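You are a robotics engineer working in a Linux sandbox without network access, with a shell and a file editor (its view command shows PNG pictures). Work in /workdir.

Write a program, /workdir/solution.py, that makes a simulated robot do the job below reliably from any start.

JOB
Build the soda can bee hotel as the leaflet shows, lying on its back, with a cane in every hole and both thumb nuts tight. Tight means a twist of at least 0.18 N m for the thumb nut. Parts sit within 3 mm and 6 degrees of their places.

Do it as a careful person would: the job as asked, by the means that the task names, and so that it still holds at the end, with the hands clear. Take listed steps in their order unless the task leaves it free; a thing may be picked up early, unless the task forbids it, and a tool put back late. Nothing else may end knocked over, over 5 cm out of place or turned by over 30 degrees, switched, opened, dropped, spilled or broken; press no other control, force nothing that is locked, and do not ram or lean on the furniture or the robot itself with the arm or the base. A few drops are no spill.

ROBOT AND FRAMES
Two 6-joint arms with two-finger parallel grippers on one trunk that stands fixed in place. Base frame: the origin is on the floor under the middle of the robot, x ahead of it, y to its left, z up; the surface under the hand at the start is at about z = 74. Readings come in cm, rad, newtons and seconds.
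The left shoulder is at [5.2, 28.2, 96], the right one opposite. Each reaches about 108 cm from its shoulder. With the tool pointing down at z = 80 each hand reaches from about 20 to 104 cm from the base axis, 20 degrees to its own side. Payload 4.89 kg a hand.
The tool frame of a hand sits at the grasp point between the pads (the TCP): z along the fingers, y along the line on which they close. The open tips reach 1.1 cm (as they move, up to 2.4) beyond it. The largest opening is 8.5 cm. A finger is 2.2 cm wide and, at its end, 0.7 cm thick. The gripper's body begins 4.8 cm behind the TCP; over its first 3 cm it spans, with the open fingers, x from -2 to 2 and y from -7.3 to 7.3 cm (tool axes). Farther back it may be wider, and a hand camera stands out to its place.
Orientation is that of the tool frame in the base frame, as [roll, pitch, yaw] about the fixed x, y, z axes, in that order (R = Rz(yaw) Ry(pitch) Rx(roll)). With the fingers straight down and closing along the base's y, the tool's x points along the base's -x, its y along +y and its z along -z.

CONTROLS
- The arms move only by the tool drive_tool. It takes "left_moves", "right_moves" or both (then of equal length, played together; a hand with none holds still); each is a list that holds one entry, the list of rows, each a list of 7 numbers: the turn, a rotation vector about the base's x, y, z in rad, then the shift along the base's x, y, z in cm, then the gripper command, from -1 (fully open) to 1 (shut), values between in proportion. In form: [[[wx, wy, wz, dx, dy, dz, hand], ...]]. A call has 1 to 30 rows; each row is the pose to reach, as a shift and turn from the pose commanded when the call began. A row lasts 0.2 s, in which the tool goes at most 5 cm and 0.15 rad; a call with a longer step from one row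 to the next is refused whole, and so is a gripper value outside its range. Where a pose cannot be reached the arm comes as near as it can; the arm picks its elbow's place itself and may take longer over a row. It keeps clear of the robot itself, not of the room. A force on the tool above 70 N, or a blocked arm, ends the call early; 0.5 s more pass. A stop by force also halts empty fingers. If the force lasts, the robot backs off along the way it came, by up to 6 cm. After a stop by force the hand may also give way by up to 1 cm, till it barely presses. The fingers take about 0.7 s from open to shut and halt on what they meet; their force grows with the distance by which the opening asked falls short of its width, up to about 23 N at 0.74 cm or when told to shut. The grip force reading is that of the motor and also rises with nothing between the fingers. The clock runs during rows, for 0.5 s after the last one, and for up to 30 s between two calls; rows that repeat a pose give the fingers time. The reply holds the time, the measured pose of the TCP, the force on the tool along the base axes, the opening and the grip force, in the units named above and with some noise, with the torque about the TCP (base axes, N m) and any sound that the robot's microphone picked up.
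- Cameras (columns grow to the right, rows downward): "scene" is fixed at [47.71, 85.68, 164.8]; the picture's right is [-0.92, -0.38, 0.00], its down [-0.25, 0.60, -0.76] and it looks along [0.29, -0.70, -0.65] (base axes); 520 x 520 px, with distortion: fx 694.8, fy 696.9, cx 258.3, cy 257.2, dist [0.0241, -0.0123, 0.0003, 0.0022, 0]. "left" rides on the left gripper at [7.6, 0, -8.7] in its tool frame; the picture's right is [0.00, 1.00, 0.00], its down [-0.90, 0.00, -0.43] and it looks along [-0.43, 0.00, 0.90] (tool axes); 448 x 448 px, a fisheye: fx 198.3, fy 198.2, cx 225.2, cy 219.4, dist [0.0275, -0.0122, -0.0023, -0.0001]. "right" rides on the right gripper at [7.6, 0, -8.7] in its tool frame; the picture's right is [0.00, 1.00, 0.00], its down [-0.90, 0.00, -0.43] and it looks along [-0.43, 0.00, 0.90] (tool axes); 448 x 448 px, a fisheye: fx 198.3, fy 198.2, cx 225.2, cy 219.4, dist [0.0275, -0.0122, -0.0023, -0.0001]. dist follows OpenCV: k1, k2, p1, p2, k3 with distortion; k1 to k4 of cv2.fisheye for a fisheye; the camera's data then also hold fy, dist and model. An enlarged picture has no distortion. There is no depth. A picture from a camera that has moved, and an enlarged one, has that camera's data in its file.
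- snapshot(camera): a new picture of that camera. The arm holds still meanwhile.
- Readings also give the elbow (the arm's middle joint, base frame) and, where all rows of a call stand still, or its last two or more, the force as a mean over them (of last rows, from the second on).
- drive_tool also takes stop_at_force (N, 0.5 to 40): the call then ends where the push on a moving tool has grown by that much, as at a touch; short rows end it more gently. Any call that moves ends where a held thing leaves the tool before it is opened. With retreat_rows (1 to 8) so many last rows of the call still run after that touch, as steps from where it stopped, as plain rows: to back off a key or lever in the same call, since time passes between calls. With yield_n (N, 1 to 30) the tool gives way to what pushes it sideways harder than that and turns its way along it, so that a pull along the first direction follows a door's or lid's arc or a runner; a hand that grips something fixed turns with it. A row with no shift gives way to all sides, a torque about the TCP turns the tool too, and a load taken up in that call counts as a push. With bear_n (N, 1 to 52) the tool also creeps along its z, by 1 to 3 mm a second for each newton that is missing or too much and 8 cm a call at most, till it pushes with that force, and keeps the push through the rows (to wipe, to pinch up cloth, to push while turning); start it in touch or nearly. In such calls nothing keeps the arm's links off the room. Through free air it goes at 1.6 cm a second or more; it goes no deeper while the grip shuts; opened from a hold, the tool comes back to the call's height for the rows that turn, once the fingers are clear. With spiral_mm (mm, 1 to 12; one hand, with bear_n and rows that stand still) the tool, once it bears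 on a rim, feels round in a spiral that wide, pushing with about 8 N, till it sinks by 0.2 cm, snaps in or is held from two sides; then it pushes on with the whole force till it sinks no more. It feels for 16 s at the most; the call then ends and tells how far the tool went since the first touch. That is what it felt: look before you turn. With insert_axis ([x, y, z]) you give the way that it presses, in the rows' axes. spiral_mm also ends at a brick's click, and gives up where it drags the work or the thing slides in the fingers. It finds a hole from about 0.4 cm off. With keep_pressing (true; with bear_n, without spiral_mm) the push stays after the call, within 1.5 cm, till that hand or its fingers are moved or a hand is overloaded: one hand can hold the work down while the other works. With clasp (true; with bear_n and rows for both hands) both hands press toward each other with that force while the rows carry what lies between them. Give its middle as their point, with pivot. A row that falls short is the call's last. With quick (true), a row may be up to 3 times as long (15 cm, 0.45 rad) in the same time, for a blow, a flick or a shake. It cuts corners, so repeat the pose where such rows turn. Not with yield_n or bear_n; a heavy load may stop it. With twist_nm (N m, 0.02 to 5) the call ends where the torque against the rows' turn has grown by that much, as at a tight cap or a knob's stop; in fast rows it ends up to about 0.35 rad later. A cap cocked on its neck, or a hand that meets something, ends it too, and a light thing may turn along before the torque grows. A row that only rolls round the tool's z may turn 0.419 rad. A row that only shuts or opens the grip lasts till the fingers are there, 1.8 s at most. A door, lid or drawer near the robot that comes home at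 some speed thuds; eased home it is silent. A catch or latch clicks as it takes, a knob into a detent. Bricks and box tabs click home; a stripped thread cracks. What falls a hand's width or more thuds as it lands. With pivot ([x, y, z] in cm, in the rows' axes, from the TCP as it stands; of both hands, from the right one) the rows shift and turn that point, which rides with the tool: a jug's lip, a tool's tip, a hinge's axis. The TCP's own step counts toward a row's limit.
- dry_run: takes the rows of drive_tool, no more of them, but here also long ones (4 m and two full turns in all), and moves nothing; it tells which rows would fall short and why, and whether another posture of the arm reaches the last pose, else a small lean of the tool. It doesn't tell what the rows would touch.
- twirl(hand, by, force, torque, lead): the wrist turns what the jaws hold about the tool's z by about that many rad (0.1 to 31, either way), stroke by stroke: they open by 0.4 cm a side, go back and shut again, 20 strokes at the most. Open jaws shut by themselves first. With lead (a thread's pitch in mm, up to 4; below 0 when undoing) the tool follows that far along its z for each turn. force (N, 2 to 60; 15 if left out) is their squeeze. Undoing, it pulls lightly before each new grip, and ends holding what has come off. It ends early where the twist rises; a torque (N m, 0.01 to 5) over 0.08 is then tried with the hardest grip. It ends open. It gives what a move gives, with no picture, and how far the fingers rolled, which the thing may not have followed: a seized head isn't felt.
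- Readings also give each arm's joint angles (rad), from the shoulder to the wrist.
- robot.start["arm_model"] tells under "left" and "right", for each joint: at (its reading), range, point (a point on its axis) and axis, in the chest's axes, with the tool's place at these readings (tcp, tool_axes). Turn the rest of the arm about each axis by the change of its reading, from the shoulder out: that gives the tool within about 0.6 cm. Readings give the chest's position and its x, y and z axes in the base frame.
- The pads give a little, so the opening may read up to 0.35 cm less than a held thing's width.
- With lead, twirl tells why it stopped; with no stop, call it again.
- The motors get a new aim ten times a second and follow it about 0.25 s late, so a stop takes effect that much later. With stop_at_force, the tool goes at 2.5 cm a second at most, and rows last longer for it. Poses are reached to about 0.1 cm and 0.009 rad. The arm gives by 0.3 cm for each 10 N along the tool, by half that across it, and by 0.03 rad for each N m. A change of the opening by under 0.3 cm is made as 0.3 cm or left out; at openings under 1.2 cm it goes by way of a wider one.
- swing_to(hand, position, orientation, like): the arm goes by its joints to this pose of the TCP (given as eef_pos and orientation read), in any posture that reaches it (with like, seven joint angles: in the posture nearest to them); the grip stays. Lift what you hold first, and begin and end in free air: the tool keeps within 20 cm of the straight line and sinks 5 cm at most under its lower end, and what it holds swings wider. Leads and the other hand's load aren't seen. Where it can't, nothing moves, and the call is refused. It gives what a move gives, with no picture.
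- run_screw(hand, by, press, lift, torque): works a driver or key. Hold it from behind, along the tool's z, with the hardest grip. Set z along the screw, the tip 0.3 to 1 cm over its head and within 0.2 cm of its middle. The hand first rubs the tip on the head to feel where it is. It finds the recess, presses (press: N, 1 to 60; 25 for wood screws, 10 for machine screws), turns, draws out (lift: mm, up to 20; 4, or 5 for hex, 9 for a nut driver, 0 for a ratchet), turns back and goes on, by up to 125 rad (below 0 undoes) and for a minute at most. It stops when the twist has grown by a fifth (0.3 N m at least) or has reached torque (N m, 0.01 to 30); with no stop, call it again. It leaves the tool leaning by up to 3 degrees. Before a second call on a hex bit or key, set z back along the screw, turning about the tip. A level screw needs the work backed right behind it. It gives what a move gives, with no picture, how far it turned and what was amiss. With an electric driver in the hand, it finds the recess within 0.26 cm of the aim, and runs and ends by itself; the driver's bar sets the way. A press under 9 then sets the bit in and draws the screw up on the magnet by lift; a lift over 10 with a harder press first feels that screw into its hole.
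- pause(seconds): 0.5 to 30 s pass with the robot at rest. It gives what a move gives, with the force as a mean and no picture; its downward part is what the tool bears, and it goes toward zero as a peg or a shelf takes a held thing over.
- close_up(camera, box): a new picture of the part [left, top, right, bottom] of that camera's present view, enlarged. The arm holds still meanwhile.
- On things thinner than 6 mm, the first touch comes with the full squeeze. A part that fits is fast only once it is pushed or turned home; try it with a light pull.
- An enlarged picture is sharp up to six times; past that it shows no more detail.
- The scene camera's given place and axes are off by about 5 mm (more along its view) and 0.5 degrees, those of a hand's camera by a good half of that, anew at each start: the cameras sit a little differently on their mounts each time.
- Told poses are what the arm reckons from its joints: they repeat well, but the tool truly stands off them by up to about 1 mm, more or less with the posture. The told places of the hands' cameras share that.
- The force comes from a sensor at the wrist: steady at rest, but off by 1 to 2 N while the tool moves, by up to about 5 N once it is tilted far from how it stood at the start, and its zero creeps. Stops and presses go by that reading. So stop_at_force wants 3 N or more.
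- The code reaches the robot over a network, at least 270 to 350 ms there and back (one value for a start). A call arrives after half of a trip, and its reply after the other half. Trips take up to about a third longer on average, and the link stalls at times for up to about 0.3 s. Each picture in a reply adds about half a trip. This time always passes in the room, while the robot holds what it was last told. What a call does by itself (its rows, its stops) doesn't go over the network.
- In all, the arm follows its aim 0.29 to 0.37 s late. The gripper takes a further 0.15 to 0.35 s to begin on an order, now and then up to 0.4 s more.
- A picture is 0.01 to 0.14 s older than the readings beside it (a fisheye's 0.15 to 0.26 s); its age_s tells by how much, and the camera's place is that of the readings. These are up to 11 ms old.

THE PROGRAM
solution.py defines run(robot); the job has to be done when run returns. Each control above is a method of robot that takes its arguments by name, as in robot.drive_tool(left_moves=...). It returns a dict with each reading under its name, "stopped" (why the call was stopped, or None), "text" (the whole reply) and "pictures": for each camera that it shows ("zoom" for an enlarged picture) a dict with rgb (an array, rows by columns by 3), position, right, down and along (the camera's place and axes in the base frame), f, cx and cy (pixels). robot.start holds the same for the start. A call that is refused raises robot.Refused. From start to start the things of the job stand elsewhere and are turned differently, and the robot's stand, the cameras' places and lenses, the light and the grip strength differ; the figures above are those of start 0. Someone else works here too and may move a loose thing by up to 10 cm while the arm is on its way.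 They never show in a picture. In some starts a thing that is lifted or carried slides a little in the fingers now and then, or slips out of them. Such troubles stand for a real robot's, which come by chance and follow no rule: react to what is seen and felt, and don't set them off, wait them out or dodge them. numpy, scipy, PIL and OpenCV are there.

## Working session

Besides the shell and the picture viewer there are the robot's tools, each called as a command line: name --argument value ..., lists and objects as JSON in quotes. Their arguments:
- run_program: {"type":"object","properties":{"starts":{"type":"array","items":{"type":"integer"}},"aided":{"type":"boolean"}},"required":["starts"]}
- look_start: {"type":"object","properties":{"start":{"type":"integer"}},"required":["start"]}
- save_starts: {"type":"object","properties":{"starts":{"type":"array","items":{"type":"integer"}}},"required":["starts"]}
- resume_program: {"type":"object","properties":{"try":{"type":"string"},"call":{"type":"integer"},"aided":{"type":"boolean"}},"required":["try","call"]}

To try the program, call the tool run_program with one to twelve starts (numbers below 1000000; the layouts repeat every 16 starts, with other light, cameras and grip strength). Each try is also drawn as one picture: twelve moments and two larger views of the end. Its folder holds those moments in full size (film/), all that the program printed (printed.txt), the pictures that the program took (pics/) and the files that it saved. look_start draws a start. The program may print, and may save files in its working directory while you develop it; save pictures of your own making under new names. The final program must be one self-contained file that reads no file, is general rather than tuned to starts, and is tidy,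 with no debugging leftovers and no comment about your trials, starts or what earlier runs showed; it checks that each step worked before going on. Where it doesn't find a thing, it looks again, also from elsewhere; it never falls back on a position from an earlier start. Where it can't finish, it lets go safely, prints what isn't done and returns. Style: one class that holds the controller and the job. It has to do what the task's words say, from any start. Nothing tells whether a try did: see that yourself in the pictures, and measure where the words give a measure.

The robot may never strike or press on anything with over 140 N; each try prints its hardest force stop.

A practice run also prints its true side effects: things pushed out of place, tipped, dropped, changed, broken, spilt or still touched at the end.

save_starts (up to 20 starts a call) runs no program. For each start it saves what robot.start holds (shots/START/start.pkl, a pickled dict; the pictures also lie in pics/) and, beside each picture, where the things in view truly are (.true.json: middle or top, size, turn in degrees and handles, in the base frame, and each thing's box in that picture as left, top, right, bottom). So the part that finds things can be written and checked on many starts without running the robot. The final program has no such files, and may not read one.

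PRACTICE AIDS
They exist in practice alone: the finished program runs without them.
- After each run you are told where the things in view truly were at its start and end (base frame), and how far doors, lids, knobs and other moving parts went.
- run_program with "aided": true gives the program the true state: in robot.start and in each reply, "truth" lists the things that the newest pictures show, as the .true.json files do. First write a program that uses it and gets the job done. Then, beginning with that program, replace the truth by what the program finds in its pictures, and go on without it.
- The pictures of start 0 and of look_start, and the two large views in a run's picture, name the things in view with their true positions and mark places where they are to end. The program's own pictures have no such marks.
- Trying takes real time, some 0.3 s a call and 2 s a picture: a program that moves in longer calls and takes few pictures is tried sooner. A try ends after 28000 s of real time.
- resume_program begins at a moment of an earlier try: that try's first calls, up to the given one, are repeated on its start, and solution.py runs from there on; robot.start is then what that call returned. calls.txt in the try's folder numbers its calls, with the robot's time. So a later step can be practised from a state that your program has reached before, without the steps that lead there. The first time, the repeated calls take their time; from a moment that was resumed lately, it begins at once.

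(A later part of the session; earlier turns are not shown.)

```bash
cd /workdir; cp bak/solution_026.py solution.py; wc -l src/*.py; cat runs/027_start25/log.txt | tail -60
```

```text
  320 src/1_shapes.py
  149 src/2_arm.py
  395 src/3_eyes.py
  557 src/4_job.py
 1421 total
 405.5 c192   fit thumb nut  0.60 d[-0.54 -0.64 1.16] r[-17.2 16.9 -0.2] err[7.39 37.39 2.35] tilt180 p 180 181 183
 405.5 c192   inspect 
 431.6 c199    fit thumb nut  0.69 d[-0.04 -0.00 0.19] r[-2.7 -0.0 -0.1] err[-0.04 0.03 -0.33] tilt180 p 194 196 198
 431.6 c199    fit thumb nut  0.67 d[0.00 -0.00 -0.00] r[-0.1 -0.1 -0.0] err[-0.04 0.03 -0.33] tilt180 p 194 196 198
 431.6 c199    fit thumb nut  0.78 d[-0.03 -0.00 0.14] r[-3.0 -0.0 -0.1] err[-0.04 0.04 0.02] tilt180 p 194 196 198
 431.6 c199    fit thumb nut  0.78 d[-0.00 0.00 0.01] r[0.0 0.2 -0.0] err[-0.04 0.04 0.03] tilt180 p 194 196 198
 431.6 c199   misfit thumb nut 39.33
 431.6 c199   find_again True None at[75.3 -24.8 74.5] axis[0.02 -0.03 -1.00] err[-0.04 0.04 0.03] tilt180
 431.6 c199  fit_part == thumb nut
 431.6 c199   plan thumb nut right cost 171.1 lean -0 at[0.0 0.0 2.9] flip False toolz[-0.02 0.03 1.00]
 431.6 c199   take 
 431.6 c199    !! TROUBLE take the thumb nut lies where the fingers cannot take it
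 431.6 c199  recover 
 431.6 c199   survey 
 453.1 c212   fit back board  0.86 d[-0.01 -0.00 0.01] r[0.0 -0.0 0.1] err[-0.05 0.01 -0.08] tilt0 p 200 201 203
 453.1 c212   fit roof rack  0.95 d[-0.01 0.00 -0.00] r[-0.0 -0.0 -0.1]  p 200 201 203
 453.1 c212   fit cane holder  0.67 d[0.00 0.00 0.03] r[0.0 0.0 -0.0] err[0.02 0.03 -0.10] tilt0 p 200 201 203
 453.1 c212   fit thumb nut  0.85 d[-0.01 0.01 -0.01] r[0.0 -0.0 0.0] err[-0.01 0.10 -0.12] tilt0 p 200 201 203
 453.1 c212   search thumb nut True [75.2 -24.7 73.8] err[-0.13 0.11 -0.19] tilt180
 453.1 c212   fit thumb nut  0.26 d[-0.15 0.11 -0.04] r[4.8 -1.0 0.0] err[-4.76 17.25 11.10] tilt180 p 200 201 203
 453.1 c212   fit thumb nut  0.08 d[-0.05 -0.16 0.05] r[2.8 -0.4 0.0] err[0.11 3.37 0.04] tilt180 p 200 201 203
 453.1 c212   fit thumb nut  0.82 d[0.11 -0.06 -0.36] r[0.7 -1.0 0.0] err[-0.02 0.06 -0.54] tilt180 p 200 201 203
 453.1 c212   fit thumb nut  0.77 d[0.12 -0.19 -0.41] r[0.8 0.3 0.1] err[0.09 -0.02 -0.64] tilt180 p 200 201 203
 453.1 c212   fit thumb nut  0.48 d[0.10 -0.09 0.18] r[-0.7 0.0 -0.5] err[17.84 31.74 1.14] tilt180 p 200 201 203
 453.1 c212   fit thumb nut  0.59 d[-0.53 -0.71 1.14] r[-16.1 16.5 1.7] err[7.44 37.38 2.27] tilt180 p 200 201 203
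 453.1 c212   inspect 
 477.4 c219    fit thumb nut  0.73 d[-0.03 -0.03 0.21] r[-2.3 3.6 0.0] err[-0.06 0.02 -0.33] tilt180 p 214 216 218
 477.4 c219    fit thumb nut  0.73 d[-0.00 -0.00 -0.00] r[0.1 0.1 -0.0] err[-0.06 0.02 -0.33] tilt180 p 214 216 218
 477.4 c219    fit thumb nut  0.81 d[-0.03 -0.03 0.17] r[-2.2 -0.7 -0.0] err[-0.06 0.03 0.03] tilt180 p 214 216 218
 477.4 c219    fit thumb nut  0.82 d[-0.00 0.00 0.00] r[0.0 0.1 -0.0] err[-0.06 0.03 0.03] tilt180 p 214 216 218
 477.4 c219   misfit thumb nut 39.33
 477.4 c219   find_again True None at[75.2 -24.8 74.5] axis[0.03 -0.03 -1.00] err[-0.06 0.03 0.03] tilt180
 477.4 c219  fit_part == thumb nut
 477.4 c219   plan thumb nut right cost 171.2 lean -0 at[0.0 0.0 2.9] flip False toolz[-0.03 0.03 1.00]
 477.4 c219   take 
 477.4 c219    !! TROUBLE take the thumb nut lies where the fingers cannot take it
 477.4 c219  recover 
 477.4 c219   survey 
 498.9 c232   fit back board  0.88 d[-0.01 0.00 -0.02] r[0.0 0.0 -0.0] err[-0.06 0.01 -0.10] tilt0 p 220 221 223
 498.9 c232   fit roof rack  0.92 d[0.02 -0.01 -0.00] r[-0.0 -0.0 0.1]  p 220 221 223
 498.9 c232   fit cane holder  0.64 d[0.02 0.00 -0.02] r[0.0 0.0 -0.1] err[0.04 0.03 -0.12] tilt0 p 220 221 223
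 498.9 c232   fit thumb nut  0.88 d[0.02 -0.03 -0.00] r[0.0 0.0 0.0] err[0.01 0.07 -0.12] tilt0 p 220 221 223
 498.9 c232   search thumb nut True [75.2 -24.7 73.8] err[-0.13 0.05 -0.18] tilt180
 498.9 c232   fit thumb nut  0.25 d[-0.12 -0.04 -0.42] r[5.1 -1.1 0.0] err[-4.74 17.11 10.71] tilt180 p 220 221 223
 498.9 c232   fit thumb nut  0.13 d[-0.09 -0.28 0.01] r[2.9 -0.4 0.0] err[0.07 3.25 0.00] tilt180 p 220 221 223
 498.9 c232   fit thumb nut  0.82 d[0.13 -0.02 -0.32] r[3.8 -1.6 -0.0] err[-0.00 0.04 -0.51] tilt180 p 220 221 223
 498.9 c232   fit thumb nut  0.84 d[0.02 0.00 -0.39] r[9.6 5.2 0.6] err[0.04 0.02 -0.61] tilt180 p 220 221 223
 498.9 c232   fit thumb nut  0.49 d[0.13 -0.05 0.19] r[-5.3 1.1 -3.3] err[17.89 31.72 1.14] tilt180 p 220 221 223
 498.9 c232   fit thumb nut  0.49 d[-0.31 -0.56 0.72] r[-6.4 24.5 4.9] err[7.54 37.30 2.32] tilt180 p 220 221 223
 498.9 c232   inspect 
 524.2 c239    fit thumb nut  0.72 d[-0.03 0.01 0.15] r[-2.7 -0.5 -0.1] err[-0.03 0.05 -0.35] tilt180 p 234 236 238
 524.2 c239    fit thumb nut  0.75 d[-0.00 -0.00 0.00] r[-0.6 -0.1 -0.0] err[-0.03 0.04 -0.35] tilt180 p 234 236 238
 524.2 c239    fit thumb nut  0.83 d[-0.03 0.01 0.13] r[-3.2 -0.4 -0.1] err[-0.04 0.04 0.02] tilt180 p 234 236 238
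 524.2 c239    fit thumb nut  0.83 d[-0.00 0.00 0.00] r[0.1 0.0 0.0] err[-0.04 0.04 0.02] tilt180 p 234 236 238
 524.2 c239   misfit thumb nut 39.33
 524.2 c239   find_again True None at[75.3 -24.8 74.5] axis[0.04 0.01 -1.00] err[-0.04 0.04 0.02] tilt180
 524.2 c239  fit_part == thumb nut
 524.2 c239   plan thumb nut right cost 172.5 lean -0 at[0.0 0.0 2.9] flip False toolz[-0.04 -0.01 1.00]
 524.2 c239   take 
 524.2 c239    !! TROUBLE take the thumb nut lies where the fingers cannot take it
```

```bash
cd /workdir; cat src/1_shapes.py
```

```text
"""Builds the soda can bee hotel: can sleeve, face plate, two thumb nuts, seven canes, two roof boards.

Lengths are in cm and poses are 4 x 4 matrices. Things are found by their colours, measured by laying
the edges of their models over close-ups of the hand cameras, and set in place under a force guard.
"""
from types import SimpleNamespace

import cv2
import numpy as np
from numpy.linalg import inv, norm
from scipy.spatial import ConvexHull
from scipy.spatial.transform import Rotation

HANDS = ("right", "left")
TABLE = 74.0
TRAVEL = TABLE + 14.0                      # hand and load travel above this height
DOWN = np.diag([-1.0, 1.0, -1.0])          # the tool's axes with the fingers down
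NOWHERE = np.array([[1, 0, 0, 0], [0, 1, 0, 0], [0, 0, 1, -TABLE], [0, 0, 0, 1]])    # the pose of a lost thing
ROLL_LIMIT = 2.9                           # of the last joint, either way
SEEN = 0.55                                # share of a model's edges that a picture has to show
STUD_X, HOLE_PITCH, RIDGE_Y = 4.778, 1.711, 11.45
FLOOR_Z, CAN_FLOOR_Z, PLATE_Z, NUT_Z, RIDGE_Z = 1.5, 1.9, 10.0, 11.2, 12.3
CANE_LENGTH, ROOF_HEIGHT, THREAD_PITCH = 10.4, 10.8, 0.1
NUT_TORQUE = 0.3
ROOF_START = (0.05, 0.08, -0.35, -0.15)    # how a roof board leans and is shifted as it meets its slot
STROKE = 12 * np.pi / 7                    # twelve of a thumb nut's fourteen flats


def rot(vector):
    return Rotation.from_rotvec(vector).as_matrix()


def rotvec(matrix):
    return Rotation.from_matrix(matrix).as_rotvec()


def frame(position=(0, 0, 0), axes=np.eye(3)):
    position, axes = np.asarray(position, float), np.asarray(axes)
    pose = np.zeros(np.broadcast_shapes(position.shape[:-1], axes.shape[:-2]) + (4, 4))
    pose[..., :3, :3], pose[..., :3, 3], pose[..., 3, 3] = axes, position, 1
    return pose


def flat(x=0.0, y=0.0, z=0.0, yaw=0.0):
    return frame((x, y, z), rot([0, 0, yaw]))


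def twist(vector):
    return frame(vector[..., :3], rot(vector[..., 3:]))


def spins(count):
    return np.array([flat(yaw=2 * np.pi * k / count) for k in range(count)])


def hand_pose(position, yaw=0.0, lean=0.0):
    """A tool pose: yaw runs from the camera to the fingers, which lean away from the camera."""
    return frame(position, rot([0, 0, yaw]) @ rot([0, -lean, 0]) @ DOWN)


def carry(pose, points):
    points = np.asarray(points, float)
    shift = pose[..., :3, 3] if points.ndim == 1 else pose[..., None, :3, 3]
    return points @ np.swapaxes(pose[..., :3, :3], -1, -2) + shift


def wrap(angle):
    return (angle + np.pi) % (2 * np.pi) - np.pi


def yaw_of(pose):
    return np.arctan2(pose[1, 0], pose[0, 0])


def tilt_of(pose, sign=1):
    """The angle between a pose's z and the vertical, upward or, with a negative sign, downward."""
    return np.arccos(np.clip(sign * pose[..., 2, 2], -1, 1))


def ramp(value, low, high):
    return np.clip((value - low) / (high - low), 0, 1)


def segment(start, end, count):
    """Samples of a straight edge, each a point and a tangent."""
    start, end = np.asarray(start, float), np.asarray(end, float)
    share = 0.05 + 0.9 * (np.arange(count) + 0.5) / count
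    return np.c_[start + share[:, None] * (end - start), np.tile((end - start) / norm(end - start), (count, 1))]


def outline(corners, z, spacing=0.7, closed=True, least=4):
    corners = np.asarray(corners, float)
    pairs = list(zip(corners, np.roll(corners, -1, 0)))[:None if closed else -1]
    return np.vstack([segment((*a, z), (*b, z), max(least, int(norm(b - a) / spacing))) for a, b in pairs])


def uprights(corners, low, high, count):
    return np.vstack([segment((*corner, low), (*corner, high), count) for corner in corners])


def circle(x, y, z, radius, count):
    angle = np.arange(count) * 2 * np.pi / count
    cos, sin = np.cos(angle), np.sin(angle)
    return np.c_[x + radius * cos, y + radius * sin, np.full(count, z), -sin, cos, np.zeros(count)]


def flanks(rod, eye):
    """The two lines that bound an upright rod as seen from the eye."""
    x, y, radius, low, high, count = rod
    away = eye[:2] - (x, y)
    angles = np.arctan2(away[1], away[0]) + np.array([-1, 1]) * np.arccos(min(1, radius / norm(away)))
    return uprights(np.c_[x + radius * np.cos(angles), y + radius * np.sin(angles)], low, high, count)


def disc(x, y, radius, count=14):
    return circle(x, y, 0, radius, count)[:, :2]


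def oblong(half_x, half_y):
    return np.array([(-half_x, -half_y), (half_x, -half_y), (half_x, half_y), (-half_x, half_y)])


def prism(corners, low, high):
    """A convex solid as sixteen planes (n, d), with n . p <= d inside."""
    corners = np.asarray(corners, float)
    side = np.roll(corners, -1, 0) - corners
    normal = np.c_[side[:, 1], -side[:, 0]] / norm(side, axis=1)[:, None]
    normal *= np.sign(((corners - corners.mean(0)) * normal).sum(1))[:, None]
    walls = np.c_[normal, np.zeros(len(normal)), (normal * corners).sum(1)]
    return np.resize(np.vstack([walls, [0, 0, 1, high], [0, 0, -1, -low]]), (16, 4))


def carry_solids(pose, solids):
    normal = solids[..., :3] @ pose[:3, :3].T
    return np.concatenate([normal, (solids[..., 3] + normal @ pose[:3, 3])[..., None]], -1)


def outside(points, solids):
    """How far each point lies outside the nearest of the solids."""
    return np.min([(points @ solid[:, :3].T - solid[:, 3]).max(-1) for solid in solids], 0)


def hidden(points, eye, solids):
    slope = np.tensordot(eye - points, solids[..., :3], (1, 2))
    room = solids[..., 3] - 0.03 - np.tensordot(points, solids[..., :3], (1, 2))
    share = room / np.where(abs(slope) < 1e-9, 1e-9, slope)
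    enter = np.where(slope <= -1e-9, share, 0).max(2).clip(0)
    leave = np.where(slope > -1e-9, share, 1).min(2).clip(None, 1)
    return (enter < leave).any(1)


def patch(corners, z, spacing, near, far=-np.inf):
    """Grid points at height z that lie between far and near outside a convex outline."""
    steps = np.arange(-16, 16.01, spacing)
    points = np.stack(np.meshgrid(steps, steps, [z]), -1).reshape(-1, 3)
    gap = outside(points, [prism(corners, -99, 99)])
    return points[(gap <= near) & (gap > far)]


def axis_points(x, y, heights):
    return np.array([(x, y, z) for z in heights], float)


def model(edges, solids, colours, rods=(), turns=1, around=None, tint=None, twin=(np.pi, 0, 0)):
    """A thing's edges, convex solids, points of each colour and upright rods. It looks the same in so many turns
    about its z, has bare table at the points around it and much the same outline when turned by twin."""
    edges = np.vstack(edges)
    points = np.vstack([edges[:, :3], *colours.values()]
                       + [circle(x, y, z, radius, 6)[:, :3] for x, y, radius, low, high, _ in rods
                          for z in np.linspace(low, high, 4)])
    middle = (points.min(0) + points.max(0)) / 2
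    return SimpleNamespace(edges=edges, solids=np.array(solids), colours=colours, rods=rods, turns=turns,
                           around=around, tint=tint, points=points, middle=middle,
                           radius=norm(points - middle, axis=1).max(), twin=frame(middle, rot(twin)) @ frame(-middle),
                           flip=frame(middle, rot([np.pi, 0, 0])) @ frame(-middle))


def slope_point(side, along, inward):
    """A place on the back board, measured from its apex along a roof slope and in from it."""
    return np.array([side * (along - inward), -(along + inward)]) * np.sqrt(0.5) + (0, 13.0)


PENTAGON = np.array([(-9.07, -4.98), (9.07, -4.98), (9.07, 3.92), (0, 12.99), (-9.07, 3.92)])
OCTAGON = np.array([(6.1, 1.3), (2.2, 3), (-2.2, 3), (-6.1, 1.3), (-6.1, -1.3), (-2.2, -3), (2.2, -3), (6.1, -1.3)])
HOLES = np.vstack([[0, 0], disc(0, 0, HOLE_PITCH, 6)])
HOLDER_HOLES = [(x, -1.95) for x in (-5.25, -1.75, 1.75, 5.25)] + [(x, 1.95) for x in (-3.5, 0, 3.5)]


def roof_lean(side, along, across, to_eave, outward):
    """A roof board's pose in its seat when it leans along and across its slot, and is shifted, so that the
    outer corner at the eave is its lowest point."""
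    corner = np.array([5.0 * side, 0.4, 0])
    return frame(corner + (to_eave * side, outward, 0), rot([-across, along * side, 0])) @ frame(-corner)


def board_model():
    """The back board: its origin is under the ring's middle and its y points to the ridge post."""
    ridge = disc(0, RIDGE_Y, 1.46, 4)
    edges = [outline(PENTAGON[[4, 0, 1, 2]], 1.42, closed=False), outline(PENTAGON, 0.04, 1.2),
             outline(ridge, 12.22, 0.35), uprights(ridge, 3.3, 12.2, 10),
             circle(0, 0, 2.31, 2.95, 36), circle(0, 0, 2.31, 3.6, 36)]
    solids, rods = [prism(PENTAGON, 0, 1.42), prism(ridge, 0, 12.22)], []
    for side in (-1, 1):
        rail = [slope_point(side, *at) for at in ((2.1, 0.015), (12.92, 0.015), (12.92, 2.13), (2.1, 2.13))]
        slot = [slope_point(side, *at) for at in ((2.29, 0.65), (12.33, 0.65), (12.33, 1.51), (2.29, 1.51))]
        x = side * STUD_X
        edges += [outline(rail, 2.79, closed=False), outline(slot, 2.79),
                  circle(x, 0, PLATE_Z, 0.785, 18), circle(x, 0, 12.33, 0.2, 10)]
        solids += [prism(rail, 0, 2.79), prism(disc(x, 0, 0.785), 0, PLATE_Z), prism(disc(x, 0, 0.2), 0, 12.33)]
        rods += [(x, 0, 0.785, 3.5, 9.7, 8), (x, 0, 0.29, 10.3, 12.1, 5)]
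    colours = {"warm": patch(PENTAGON, 1.5, 2.0, -0.5), "colour": axis_points(0, RIDGE_Y, (7, 9, 11))}
    return model(edges, solids, colours, rods, around=patch(PENTAGON, 0, 1.0, 1.4, 0.7))


def block_model(half_x, half_y, height, colour, turns):
    corners = oblong(half_x, half_y)
    return model([outline(corners, height), outline(corners, 0.04, 1.2)], [prism(corners, 0, height)],
                 {colour: patch(corners, height, 0.8, -0.2, -1.2)}, (), turns, patch(corners, 0, 1.0, 1.5, 0.5))


MODELS = {
    "back board": board_model(),
    "cane holder": block_model(7.0, 3.8, 3.0, "warm", 1),
    "roof rack": block_model(6.0, 4.2, 2.4, "colour", 2),
    "can sleeve": model(
        [circle(0, 0, 8.5, 2.9, 44), circle(0, 0, 8.5, 2.69, 44), circle(0, 0, 0.1, 2.85, 30)],
        [prism(disc(0, 0, 2.85), 0, 8.5)],
        {"colour": np.vstack([circle(0, 0, z, 2.3, 10)[:, :3] for z in (1, 8)]),
         "yellow": circle(0, 0, 3, 2.6, 12)[:, :3]},
        [(0, 0, 2.89, 0.6, 8.0, 16)], 24, np.vstack([circle(0, 0, z, 3.7, 16)[:, :3] for z in (0, 8)]),
        "yellow"),
    "face plate": model(
        [outline(OCTAGON, 1.2, 0.4), outline(OCTAGON, 0.04, 1.0)]
        + [circle(x, y, 1.17, 0.7, 14) for x, y in HOLES] + [circle(x, 0, 1.17, 0.36, 10) for x in (-STUD_X, STUD_X)],
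        [prism(OCTAGON, 0, 1.2)],
        {"red": patch(OCTAGON, 1.2, 0.8, -0.2, -0.9)}, (), 2, patch(OCTAGON, 0, 0.8, 1.3, 0.6), "red"),
    "thumb nut": model(
        [circle(0, 0, 1.38, 1.36, 42), circle(0, 0, 1.4, 0.38, 20), circle(0, 0, 0.4, 1.36, 28)],
        [prism(disc(0, 0, 1.36), 0.4, 1.38)],
        {"yellow": circle(0, 0, 1.2, 0.9, 10)[:, :3]}, (), 28, circle(0, 0, 0.6, 2.2, 16)[:, :3], "yellow"),
    "cane": model(
        [circle(0, 0, CANE_LENGTH, 0.39, 18), circle(0, 0, CANE_LENGTH - 0.1, 0.648, 20), circle(0, 0, 0.1, 0.64, 20)],
        [prism(disc(0, 0, 0.648), 0, CANE_LENGTH)],
        {"colour": axis_points(0, 0, (5.5, 7.5, 9.5))}, [(0, 0, 0.648, 0.2, CANE_LENGTH - 0.2, 20)], 24,
        tint="yellow"),
    "roof board": model(
        [outline(oblong(4.97, 0.385), z, 0.55, least=8) for z in (0.02, ROOF_HEIGHT - 0.02)]
        + [uprights(oblong(4.97, 0.385), 0, ROOF_HEIGHT, 18)],
        [prism(oblong(4.97, 0.385), 0.02, ROOF_HEIGHT - 0.02)],
        {"teal": np.vstack([axis_points(x, 0, (3.5, 7, 10)) for x in (-4.4, -1.5, 1.5, 4.4)])}, (), 2,
        tint="teal", twin=(0, np.pi / 2, 0)),
}


def tip_reach(gap):
    """How far the finger tips reach beyond the TCP at an opening."""
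    return np.sqrt(5.7 ** 2 - (gap / 2 - 0.6) ** 2) - 3.2


def gripper_solids(gap):
    """Fingers, links, palm and wrist in the tool's frame; the last solid is the camera."""
    half, tip = gap / 2, tip_reach(gap)
    finger = np.array([(half, tip), (half + 0.75, tip), (half + 1.45, tip - 3.8), (half, tip - 3.8)])
    links = np.array([(0.6, -7.7), (half + 0.1, tip - 4.0), (half + 1.45, tip - 3.6), (half + 3.3, tip - 4.9),
                      (max(6.9, half + 3.3), -7.5), (6.9, -14), (0.6, -14)])
    sideways = frame(axes=[[0, 0, 1], [1, 0, 0], [0, 1, 0]])
    solids = [carry_solids(sideways, prism(corners * (side, 1), -width, width))
              for side in (-1, 1) for corners, width in ((finger, 1.13), (links, 2.0))]
    return np.array(solids + [prism(oblong(2.0, 3.2), -9, -5.5), prism(disc(0, 0, 3.9), -30, -7.6),
                              prism(oblong(4.0, 2.2) + (6.8, 0), -20, -7.4)])


def finger_tips(gap):
    return np.c_[oblong(1.13, gap / 2 + 0.75), np.full(4, tip_reach(gap))]


HAND_CORNERS = np.vstack([np.c_[corners, np.full(4, z)] for corners, z in (
    (oblong(2.0, 7.0), -5.0), (oblong(3.9, 3.9), -7.6), (oblong(4.0, 2.2) + (6.8, 0), -7.4))])


def grasp_ring(width, turns, lean, tips, past=np.inf):
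    """Leaning grasps all around a part's z. The finger tips reach down to the height tips on it,
    and sideways by no more than past beyond its axis."""
    cos, sin = np.cos(lean), abs(np.sin(lean))
    pads = (np.sign(lean) * min(0, past - 0.6 * sin - 1.13 * cos), 0, tips + 0.6 * cos + 1.13 * sin)
    return spins(turns) @ hand_pose(pads, 0, lean) @ flat(z=0.6 - tip_reach(width))


def handling(width, opening, tips, turns, lean, steep=(), past=np.inf, flips=False, handle=np.eye(4), squeeze=1.2,
             reach=0, entry=0.0, hover=0.0, play=0.025, clear=0.0, short=0.2, sure=SEEN):
    """How a part is taken and set in.

    It is held with the finger tips at the height tips, or steeply at one of the heights steep once it has fallen
    over; with flips, either end may be its top. reach is how far from an arm its seat may be. Above that seat
    it is lined up to within play at hover and meets the rim at entry. It is let go where the finger tips are
    down to clear, or by short above that, and is then to show the share sure of its edges.
    """
    usual = [grasp_ring(width, turns, tilt, tips) for tilt in np.arange(-lean * (turns == 2), lean + 0.01, 0.1)]
    more = [grasp_ring(width, turns, sign * tilt, height, past)
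            for height in steep for sign in (1, -1) for tilt in (0.6, 0.8, 1.0, 1.2)]
    return SimpleNamespace(width=width, opening=opening, closed=max(0.0, width - squeeze), inset=tip_reach(width) - 0.6,
                           grasps=handle @ usual, all_grasps=handle @ (usual + more), flips=flips, reach=reach,
                           entry=entry, hover=max(hover, entry + 0.3), play=play, clear=clear, short=short, sure=sure)


def release_height(way, grasps):
    """How far above its seat a part has to be let go when it is held with these grasps."""
    return np.maximum(0, way.clear - carry(grasps, finger_tips(way.width))[..., 2].min(-1))


HANDLING = {
    "back board": handling(2.06, 5.0, 8.2, 4, 0.6, handle=flat(0, RIDGE_Y, 0, np.pi / 4)),
    "can sleeve": handling(5.8, 8.0, 6.1, 24, 0.5, steep=[5.2], squeeze=0.35, reach=94, entry=0.85, short=0.4),
    "face plate": handling(6.0, 8.0, 0.2, 2, 0.4, flips=True, reach=91, entry=2.35, short=0.4),
    "thumb nut": handling(2.7, 4.6, 0.45, 24, 0.0, reach=87, entry=1.15, short=0.8),
    "cane": handling(1.3, 2.6, 8.7, 24, 0.5, steep=[7.4, 5.4, 3.4], past=0.5, flips=True, reach=90, entry=9.3,
                     hover=10.7, play=0.05, clear=10.65, short=0.6, sure=0.75),
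    "roof board": handling(0.8, 2.6, 7.2, 2, 0.5, steep=[6.6], past=-0.5, flips=True, reach=87, entry=1.3,
                           hover=2.1, play=0.04, short=0.6),
}
```

```bash
cd /workdir; cat src/2_arm.py
```

```text
class BeeHotelBuilder:
    """The controller of both arms, their cameras and the job itself."""

    def __init__(self, robot):
        self.robot = robot
        self.reading = dict(robot.start)
        self.arms = {hand: self.measure_arm(hand) for hand in HANDS}
        self.grip = dict.fromkeys(HANDS, -1.0)
        self.lens, self.mount = {}, {}
        self.camera_fix = {hand: np.eye(4) for hand in HANDS}
        self.things, self.board = [], None
        self.bench, self.clutter, self.steps = None, np.zeros((0, 3)), []

    # ---------------------------------------------------------------- arms

    def measure_arm(self, hand):
        """The arm's base and the link lengths that bound its reach."""
        arm = self.robot.start["arm_model"][hand]
        point, axis = np.array(arm["point"]), np.array(arm["axis"])
        wrist = point[6] + axis[6] * ((point[5] - point[6]) @ axis[6])
        span = sum(norm(np.cross(point[b] - point[a], axis[1])) for a, b in ((1, 3), (3, 4)))
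        return SimpleNamespace(base=point[0] + self.reading["chest position"], span=span,
                               offset=(wrist - point[0]) @ axis[1], link=norm(wrist - point[5]),
                               tool=norm(wrist - arm["tcp"]))

    def posture(self, hand, pose):
        """For tool poses: the reach to spare, the arm's heading and the last joint's roll."""
        arm = self.arms[hand]
        wrist = pose[..., :3, 3] - arm.tool * pose[..., :3, 2] - arm.base
        heading = np.arctan2(wrist[..., 1], wrist[..., 0]) - np.arcsin(
            np.clip(arm.offset / norm(wrist[..., :2], axis=-1), -1, 1))
        across = np.stack([-np.sin(heading), np.cos(heading), 0 * heading], -1)
        link = np.cross(pose[..., :3, 2], across)
        link /= norm(link, axis=-1, keepdims=True)
        spare = arm.span - norm(wrist - arm.offset * across - arm.link * link, axis=-1)
        roll = np.arctan2(-(pose[..., :3, 1] * link).sum(-1), -(pose[..., :3, 0] * link).sum(-1))
        return spare, heading, roll

    def call(self, name, **arguments):
        reply = getattr(self.robot, name)(**arguments)
        self.reading.update(reply)
        return reply

    def tool(self, hand):
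        return frame(self.reading[hand + "_eef_pos"],
                     Rotation.from_euler("xyz", self.reading[hand + "_orientation"]).as_matrix())

    def gap(self, hand):
        return self.reading[hand + "_finger_gap"]

    def drive(self, hand, rows, **options):
        """Plays rows of turn and shift; tells why they were stopped, if they were."""
        rows = [[*map(float, row), self.grip[hand]] for row in rows]
        return self.call("drive_tool", **{hand + "_moves": [rows]}, **options)["stopped"]

    def set_grip(self, gap, hand):
        self.grip[hand] = float(np.clip(1 - gap / 4.25, -1, 1))

    def jaws(self, hand, gap):
        self.set_grip(gap, hand)
        self.drive(hand, [np.zeros(6)])

    def between(self, hand, start, end, pace):
        """Poses from start to end, eased at both, that keep the last joint within its range."""
        tilts, yaws = [], []
        for pose in (start, end):
            axis = np.cross([0, 0, -1], pose[:3, 2])
            tilts.append(axis * np.arctan2(norm(axis), -pose[2, 2]) / max(norm(axis), 1e-9))
            yaws.append(yaw_of(rot(-tilts[-1]) @ pose[:3, :3] @ DOWN))
        _, heading, roll = self.posture(hand, np.array([start, end]))
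        expected = (heading + roll)[1] - (heading + roll)[0]
        turn, tilt, shift = expected + wrap(yaws[1] - yaws[0] - expected), tilts[1] - tilts[0], (end - start)[:3, 3]
        needed = max(norm(shift) / pace, (abs(turn) + norm(tilt)) / 0.14)
        speeds = np.array([0.4])
        while speeds.sum() < needed:
            count = np.arange(1, len(speeds) + 2)
            speeds = np.minimum(1, 0.4 * np.minimum(count, count[::-1]))
        return [frame(start[:3, 3] + share * shift,
                      rot(tilts[0] + share * tilt) @ rot([0, 0, yaws[0] + share * turn]) @ DOWN)
                for share in np.cumsum(speeds) / speeds.sum()]

    def move(self, hand, *waypoints, pace=3.5, **options):
        """Goes through the waypoints at pace cm a row; tells why it was stopped, if it was."""
        base, poses = self.tool(hand), []
        for start, end in zip((base,) + waypoints, waypoints):
            poses += self.between(hand, start, end, pace)
        poses.append(poses[-1])
        while poses:
            rows, last = [], base
            while poses and len(rows) < 30 and norm(rotvec(last[:3, :3] @ base[:3, :3].T)) < 2.9:
                last = poses.pop(0)
                rows.append(np.r_[rotvec(last[:3, :3] @ base[:3, :3].T), (last - base)[:3, 3]])
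            stopped = self.drive(hand, rows, **options)
            if stopped:
                return stopped
            base = last
        return None

    def wrist(self, hand):
        """How far the last joint has turned from its middle, clockwise as seen from behind the hand."""
        return -self.posture(hand, self.tool(hand))[2]

    def roll(self, hand, angle, rate=0.4, rise=0.0, **options):
        """Turns the hand about its own axis, anticlockwise as seen from behind it."""
        count = int(np.clip(np.ceil(abs(angle) / rate), 1, 28))
        axis = -self.tool(hand)[:3, 2]
        shares = np.minimum(1, np.arange(0 if rise else 1, count + 2) / count)
        return self.drive(hand, [np.r_[axis * angle * share, 0, 0, rise] for share in shares], **options)

    def load(self, hand):
        return next((thing for thing in self.things if thing.parent == hand), None)

    def dip(self, hand, pose):
        """How far the hand and its load reach below the travelling height in a pose."""
        points, load = np.vstack([finger_tips(8.5), HAND_CORNERS]), self.load(hand)
        if load:
            points = np.vstack([points, carry(load.local, MODELS[load.kind].points)])
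        return max(0, TRAVEL - carry(pose, points)[:, 2].min())

    def aloft(self, hand, pose):
        """The pose raised to travelling height, and leant as far as the reach asks."""
        across = np.cross(pose[:3, 3] - self.arms[hand].base, [0, 0, 1])
        for lean in np.arange(0, 0.8, 0.05):
            raised = frame(pose[:3, 3], rot(across / norm(across) * lean) @ pose[:3, :3])
            raised[2, 3] += self.dip(hand, raised)
            if self.posture(hand, raised)[0] > 1.0:
                break
        return raised

    def travel(self, hand, goal):
        """Flies to the goal with the other hand out of the way."""
        self.park(HANDS[hand == HANDS[0]])
        self.fly(hand, goal)

    def fly(self, hand, goal):
        """Goes up, across and down to the goal."""
        route, ends = [self.tool(hand)], [self.aloft(hand, self.tool(hand)), self.aloft(hand, goal)]
        sag = max(self.dip(hand, pose) for pose in self.between(hand, *ends, 3.5))
        for pose in flat(z=max(0, sag - 0.5)) @ ends:
            if not np.allclose(pose, route[-1], atol=0.02) and not np.allclose(pose, goal, atol=0.02):
                route.append(pose)
        self.move(hand, *route[1:], goal)

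    def park(self, hand):
        home = hand_pose(self.arms[hand].base + (46, 0, 10))
        if norm((self.tool(hand) - home)[:3, 3]) > 1:
            self.fly(hand, home)
```

```bash
cd /workdir; sed -n 1,290p src/4_job.py
```

```text
    # ---------------------------------------------------------------- finding the parts

    def locate(self, things, pictures=None):
        """Searches the table for these things, from other places again while one is missing."""
        missing = list(things)
        for again in range(3):
            pictures = self.survey(again) if again or not pictures else pictures
            for thing in missing:
                thing.local = NOWHERE
            missing = [thing for thing in missing if not self.search(thing, pictures)]
            if not missing:
                return pictures
        raise RuntimeError("cannot find the " + missing[0].kind)

    def calibrate(self, hand):
        """Finds how the hand's camera truly sits, from pictures of the back board at several rolls."""
        pictures = self.circle_over(hand, self.board, ((-2.4, 8), (-1.2, 4), (0, 8), (1.2, 4), (2.4, 8)))
        fix = self.camera_fix[hand]
        self.level(self.board)
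        self.fit(self.board, pictures[2:3], (0.8, 0.8, 0, 0, 0, 0.04))
        for slack in (1, 0.3):
            share = self.fit(self.board, pictures, (0.3, 0.3, 0, 0, 0, 0.02),
                             camera_spread=slack * np.repeat([0.3, 0.006], 3))
        if share < SEEN:
            self.camera_fix[hand] = fix
        return share >= SEEN

    def find_parts(self):
        self.learn_cameras()
        self.board = self.add("back board", flat())
        pictures = self.locate([self.board])
        for hand in HANDS:
            for _ in range(3):
                if self.calibrate(hand):
                    break
                pictures = self.locate([self.board])
        rack, holder, *loose = [self.add(kind, flat()) for kind in (
            "roof rack", "cane holder", "face plate", "can sleeve", "thumb nut", "thumb nut")]
        for y in (-2.5, 2.5):
            self.add("roof board", flat(0, y, 0.5), rack)
        for x, y in HOLDER_HOLES:
            self.add("cane", flat(x, y, 0.5), holder)
        self.locate([rack, holder] + loose, pictures)
        self.map_bench(pictures)

    def map_bench(self, pictures):
        """Notes the stretch of table that the parts span, the leaflet's side of it and dark things nearby."""
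        points = self.points(self.things)[:, :2]
        hull, clutter = ConvexHull(points), []
        self.bench = hull.equations
        for start, end in zip(points[hull.vertices], points[np.roll(hull.vertices, -1)]):
            out = np.array([end[1] - start[1], start[0] - end[0]]) / norm(end - start)
            if out[0] > 0.5:
                clutter += [(*(at + out * (2.5 + 0.42 * z)), TABLE + z) for z in range(2, 28, 2)
                            for at in np.linspace(start, end, 1 + int(norm(end - start) / 2))]
        for z in (4, 6, 7.5):
            dark, valid = self.look_up(pictures, "dark", self.cell_places(z))
            solid = np.uint8((valid.sum(0) >= 2) & ((dark * valid).sum(0) > 0.8 * valid.sum(0)))
            solid = cv2.morphologyEx(solid, cv2.MORPH_OPEN, np.ones((2, 2)))[::2, ::2] > 0
            for low in (z, z - 3):
                clutter += list(self.cell_places(low)[::2, ::2][solid])
        self.clutter = np.reshape(clutter, (-1, 3))

    @staticmethod
    def level(thing):
        """Takes a thing that seems nearly upright to be exactly so, and a tilted round one to have its y level.
        Tells whether it stands on the table."""
        shape, axis = MODELS[thing.kind], thing.local[:3, 2]
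        middle, upright = carry(thing.local, shape.middle), tilt_of(thing.local) * shape.radius < 0.35
        if upright:
            thing.local = flat(*middle, yaw_of(thing.local)) @ frame(-shape.middle)
        elif shape.turns > 2:
            axes = rot([0, 0, np.arctan2(axis[1], axis[0])]) @ rot([0, tilt_of(thing.local), 0])
            thing.local = frame(middle, axes) @ frame(-shape.middle)
        standing = upright and abs(thing.local[2, 3] - TABLE) < 0.35
        if standing:
            thing.local[2, 3] = TABLE
        return standing

    def spot(self, hand, thing, slack=0.4, spread=(0.1, 0.1, 0.03), needed=SEEN):
        """Measures a thing anew from where the hand is, and first whatever it stands on."""
        root = self.root(thing)
        pictures = [self.shoot(hand, self.points([root, thing]))]
        if thing is not root:
            pictures.append(self.shoot(hand, self.points([thing])))
        turn = 0.08 * slack * (MODELS[root.kind].turns <= 2)
        freedom = (0.03, 0, 0, turn) if self.level(root) else (0.06, 0.012, 0.012, 0.08 * slack)
        seen = self.refit(root, pictures, (slack, slack, *freedom), root is not self.board)
        if seen and thing is not root:
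            turn = 0.01 * (MODELS[thing.kind].turns <= 2)
            seen = self.refit(thing, pictures, (*spread, 0.015, 0.015, turn), False, needed)
        return seen

    def inspect(self, part):
        """Measures a loose part in every direction from three sides; gives the share of its edges that show."""
        hand = min(HANDS, key=lambda hand: norm(self.arms[hand].base - part.local[:3, 3]))
        pictures, fits = self.circle_over(hand, part, ((-2.0, 5), (0, 3), (2.0, 5))), []
        for part.local in (part.local, part.local @ MODELS[part.kind].twin):
            for slack in (1, 0.3):
                share = self.fit(part, pictures, slack * np.repeat([0.15, 0.15 / MODELS[part.kind].radius], 3))
            fits.append((share, part.local))
        share, part.local = max(fits, key=lambda fit: fit[0] + 0.02 * fit[1][2, 2])
        self.level(part)
        return share

    # ---------------------------------------------------------------- planning

    def obstacles(self, but):
        return np.vstack([self.clutter, self.points(
            thing for thing in self.things if thing is not but and thing.parent not in HANDS)])

    def reach_cost(self, hand, poses):
        spare, _, roll = self.posture(hand, poses)
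        spare = np.minimum(spare, self.posture(hand, flat(z=3) @ poses)[0])
        return (0.1 * np.maximum(0, 6 - spare) ** 2 + 30 * (spare < 0.5)
                + 0.15 * roll ** 2 + 30 * (abs(roll) > ROLL_LIMIT))

    @staticmethod
    def crowding_cost(poses, gap, obstacles):
        middle = poses[..., :3, 3].reshape(-1, 3).mean(0)
        near = obstacles[(norm((obstacles - middle)[:, :2], axis=1) < 22) & (obstacles[:, 2] > middle[2] - 5)]
        room, solids = carry(poses, HAND_CORNERS)[..., 2].min(-1) - TABLE, gripper_solids(gap)
        possible = (room > 0.3) & (carry(poses, finger_tips(gap))[..., 2].min(-1) > TABLE - 0.1) & (
            tilt_of(poses, -1) < 1.3)
        room[possible] = np.minimum(room[possible], [outside(carry(inv(pose), near), solids).min(initial=9)
                                                     for pose in poses[possible]])
        return np.where(possible, 2 * np.maximum(0, 1.2 - room) ** 2 + 8 * ramp(-room, -0.3, 0.2), 99)

    def plan(self, part, seat):
        """The best free hand and grasp to bring a part to a seat, and which way up the part is taken to be."""
        way, pose, plans = HANDLING[part.kind], self.pose(part), []
        obstacles, fallen = self.obstacles(None if part is self.board else part), 0.3 < tilt_of(pose) < np.pi - 0.3
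        grasps = way.all_grasps if fallen else way.grasps
        leans, release = -np.arcsin(grasps[..., 2, 0]), release_height(way, grasps)
        places = seat @ grasps
        eye_level = carry(grasps, self.mount[HANDS[0]][:3, 3])[..., 2]
        place_cost = leans ** 2 - 0.5 * leans + 0.3 * release + 0.3 * np.maximum(0, 6 - eye_level) ** 2
        if part is not self.board:
            place_cost += self.crowding_cost(frame(release[..., None] * (0, 0, 1)) @ places, way.width + 1.0, obstacles)
        for flip in (np.eye(4), MODELS[part.kind].flip)[:1 + way.flips]:
            picks = pose @ flip @ grasps
            pick_cost = tilt_of(picks, -1) ** 2 + np.max([self.crowding_cost(flat(z=z) @ picks, way.opening, obstacles)
                                                         for z in (0, 3, 6)[:1 + 2 * fallen]], 0)
            for hand in (hand for hand in HANDS if not self.load(hand)):
                costs = ((pick_cost + self.reach_cost(hand, picks))[:, :, None]
                         + (place_cost + self.reach_cost(hand, places))[:, None, :])
                if part is self.board:
                    costs = costs + 99 * (1 - np.eye(4))
                best = np.unravel_index(costs.argmin(), costs.shape)
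                plans.append(SimpleNamespace(cost=costs.min(), hand=hand, flip=flip, grasp=grasps[best[:2]]))
        return min(plans, key=lambda plan: plan.cost)

    def best_turn(self, hand, step, release):
        """How to turn the held part about its own axis, so that the hand has reach and room at the seat."""
        way, turns = HANDLING[step.kind], spins(HANDLING[step.kind].grasps.shape[1])
        places = flat(z=release) @ self.pose(step.on) @ step.seat @ turns @ inv(step.part.local)
        return turns[np.argmin(self.reach_cost(hand, places)
                               + self.crowding_cost(places, way.width + 1.0, self.obstacles(step.part)))]

    def strain(self, step, board_poses):
        """How far a step's seat would lie beyond the easy reach of the hands that can bring its part."""
        reach = HANDLING[step.kind].reach
        seat = carry(board_poses, (inv(self.board.local) @ self.pose(step.on) @ step.seat)[:3, 3])
        hands = [step.part.parent] if step.part.parent in HANDS else HANDS
        bases = np.array([self.arms[hand].base for hand in hands])
        fetch = norm((bases - self.pose(step.part)[:3, 3])[:, :2], axis=1)
        return np.min([norm((seat - base)[..., :2], axis=-1) for base in bases[fetch <= max(reach, fetch.min())]],
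                      0) - reach

    def board_goal(self, steps):
        """Where to slide the back board so that the steps are in reach, by a clear way over the bench."""
        centre = self.board.local @ flat(y=4)
        shifts = np.stack(np.meshgrid(np.arange(-16, 5.0), np.arange(-14, 15.0), np.arange(-0.6, 0.61, 0.15)),
                          -1).reshape(-1, 3)

        def slid(shift):
            turned = rot(shift * (0, 0, 1)) @ centre[:3, :3]
            return frame(centre[:3, 3] + shift * (1, 1, 0), turned) @ flat(y=-4)

        goals = slid(shifts)
        costs = 0.05 * norm(shifts * (1, 1, 14), axis=1)
        for step in steps:
            costs += (1 if step is steps[0] else 0.05) * np.maximum(0, self.strain(step, goals) + 1.5) ** 2
        others = np.vstack([self.clutter[self.clutter[:, 2] < TABLE + 5], self.points(
            thing for thing in self.things if self.root(thing) is not self.board)]) * (1, 1, 0)
        body, rim = [prism(PENTAGON, -1e3, 1e3)], np.c_[PENTAGON, np.zeros(5)]

        def room(pose):
            return min(outside(carry(inv(pose), others), body).min(), 2.2 - self.beyond_bench(carry(pose, rim)).max())

        least = min(1.0, room(self.board.local) - 0.1)
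        for k in np.argsort(costs):
            if all(room(slid(shifts[k] * share)) >= least for share in np.arange(1, 0, -0.125)):
                return goals[k]

    @staticmethod
    def root(thing):
        while thing.parent is not None and thing.parent not in HANDS:
            thing = thing.parent
        return thing

    # ---------------------------------------------------------------- handling

    def take(self, part, plan):
        """Closes a hand on a part, looking at it from above and again between the open fingers."""
        hand, way = plan.hand, HANDLING[part.kind]
        if plan.cost > 90:
            raise RuntimeError(f"the {part.kind} lies where the fingers cannot take it")
        part.local = part.local @ plan.flip
        goal = self.pose(part) @ plan.grasp
        self.set_grip(way.opening, hand)
        self.travel(hand, self.aloft(hand, flat(z=4) @ goal))
        if not self.spot(hand, part):
            raise RuntimeError(f"the {part.kind} is not where it was")
        goal = self.pose(part) @ plan.grasp
        up = np.cross(goal[:3, 1], np.cross([0, 0, 1], goal[:3, 1]))
        up /= norm(up)
        above = frame(up * max(1.0, ((self.points([part]) - goal[:3, 3]) @ up).max() + 3.2)) @ goal
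        if self.move(hand, above, pace=0.5, stop_at_force=8) or not self.spot(hand, part, 0.15):
            raise RuntimeError(f"the {part.kind} is not where it was")
        goal = self.pose(part) @ plan.grasp
        if self.move(hand, goal, pace=0.4, stop_at_force=6):
            if norm((self.tool(hand) - goal)[:3, 3]) > 0.5:
                raise RuntimeError(f"the way to the {part.kind} is blocked")
            self.rise(hand, 0.15)
        self.jaws(hand, way.closed)
        if not self.holds(hand, part):
            raise RuntimeError(f"the fingers missed the {part.kind}")

    def holds(self, hand, part):
        return abs(self.gap(hand) - HANDLING[part.kind].width) < 0.4 and self.reading[hand + "_finger_force"] > 4

    def attach(self, thing, parent):
        pose = self.pose(thing)
        thing.parent, thing.local = parent, np.eye(4)
        thing.local = inv(self.pose(thing)) @ pose

    def pick_up(self, step):
        part = step.part
        plan = self.plan(part, self.pose(step.on) @ step.seat)
        self.take(part, plan)
        step.source = SimpleNamespace(parent=part.parent, local=part.local, tool=self.tool(plan.hand))
        off = inv(self.tool(plan.hand)) @ self.pose(part) @ plan.grasp
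        part.gripped = twist(np.r_[off[:3, 3], rotvec(off[:3, :3])] * (1, 0, 1, 0, 1, 0)) @ inv(plan.grasp)
        part.parent, part.local = plan.hand, part.gripped
        self.rise(plan.hand, 3.2)
        self.check_load(plan.hand)

    def check_load(self, hand, pictures=None):
        """Makes sure that the part is still held, measures how it sits in the fingers and notes it if it has slid."""
        part, fits = self.load(hand), []
        if not self.holds(hand, part):
            raise RuntimeError(f"the {part.kind} has slipped out")
        pictures = pictures or [self.shoot(hand, self.points([part]))]
        spin = 0.006 * (MODELS[part.kind].turns <= 2)
        for across, along, swing in ((0.05, 0.04, 0.025), (0.3, 0.5, 0.12)):
            part.local = part.gripped
            fits.append((self.fit(part, pictures, (across, 0.04, along, 0.008, swing, spin), False), part.local))
        if fits[1][0] > max(SEEN, fits[0][0] + 0.08):
            part.gripped = fits[1][1]
        part.local = fits[0][1] if fits[0][0] > max(SEEN, fits[1][0] - 0.08) else part.gripped

    def rise(self, hand, height):
        self.move(hand, flat(z=height) @ self.tool(hand), pace=1.2)

    def slide_board(self, goal):
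        """Draws the back board over the table by its ridge post."""
        plan = self.plan(self.board, goal)
        self.take(self.board, plan)
        hold = inv(self.board.local) @ self.tool(plan.hand)
        self.move(plan.hand, flat(z=0.05) @ goal @ hold, pace=0.35, stop_at_force=12)
        self.board.local = self.tool(plan.hand) @ inv(hold)
        self.jaws(plan.hand, HANDLING["back board"].opening)
        self.rise(plan.hand, 5.5)
        if not self.spot(plan.hand, self.board):
            raise RuntimeError("the back board is not where it was drawn to")

    def make_room(self, steps):
        if self.strain(steps[0], self.board.local) > 0:
            goal = self.board_goal(steps)
            if self.strain(steps[0], goal) < self.strain(steps[0], self.board.local) - 0.7:
                self.slide_board(goal)

    def sight(self, hand, step):
        """Measures the seat and the held part in the same pictures."""
        part, seat = self.load(hand), self.pose(step.on) @ step.seat
        near = carry(flat(z=HANDLING[part.kind].entry) @ seat, MODELS[part.kind].points * (1, 1, 0))
        pictures = [self.shoot(hand, self.points([self.board])),
                    self.shoot(hand, np.vstack([self.points([part]), near]))]
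```

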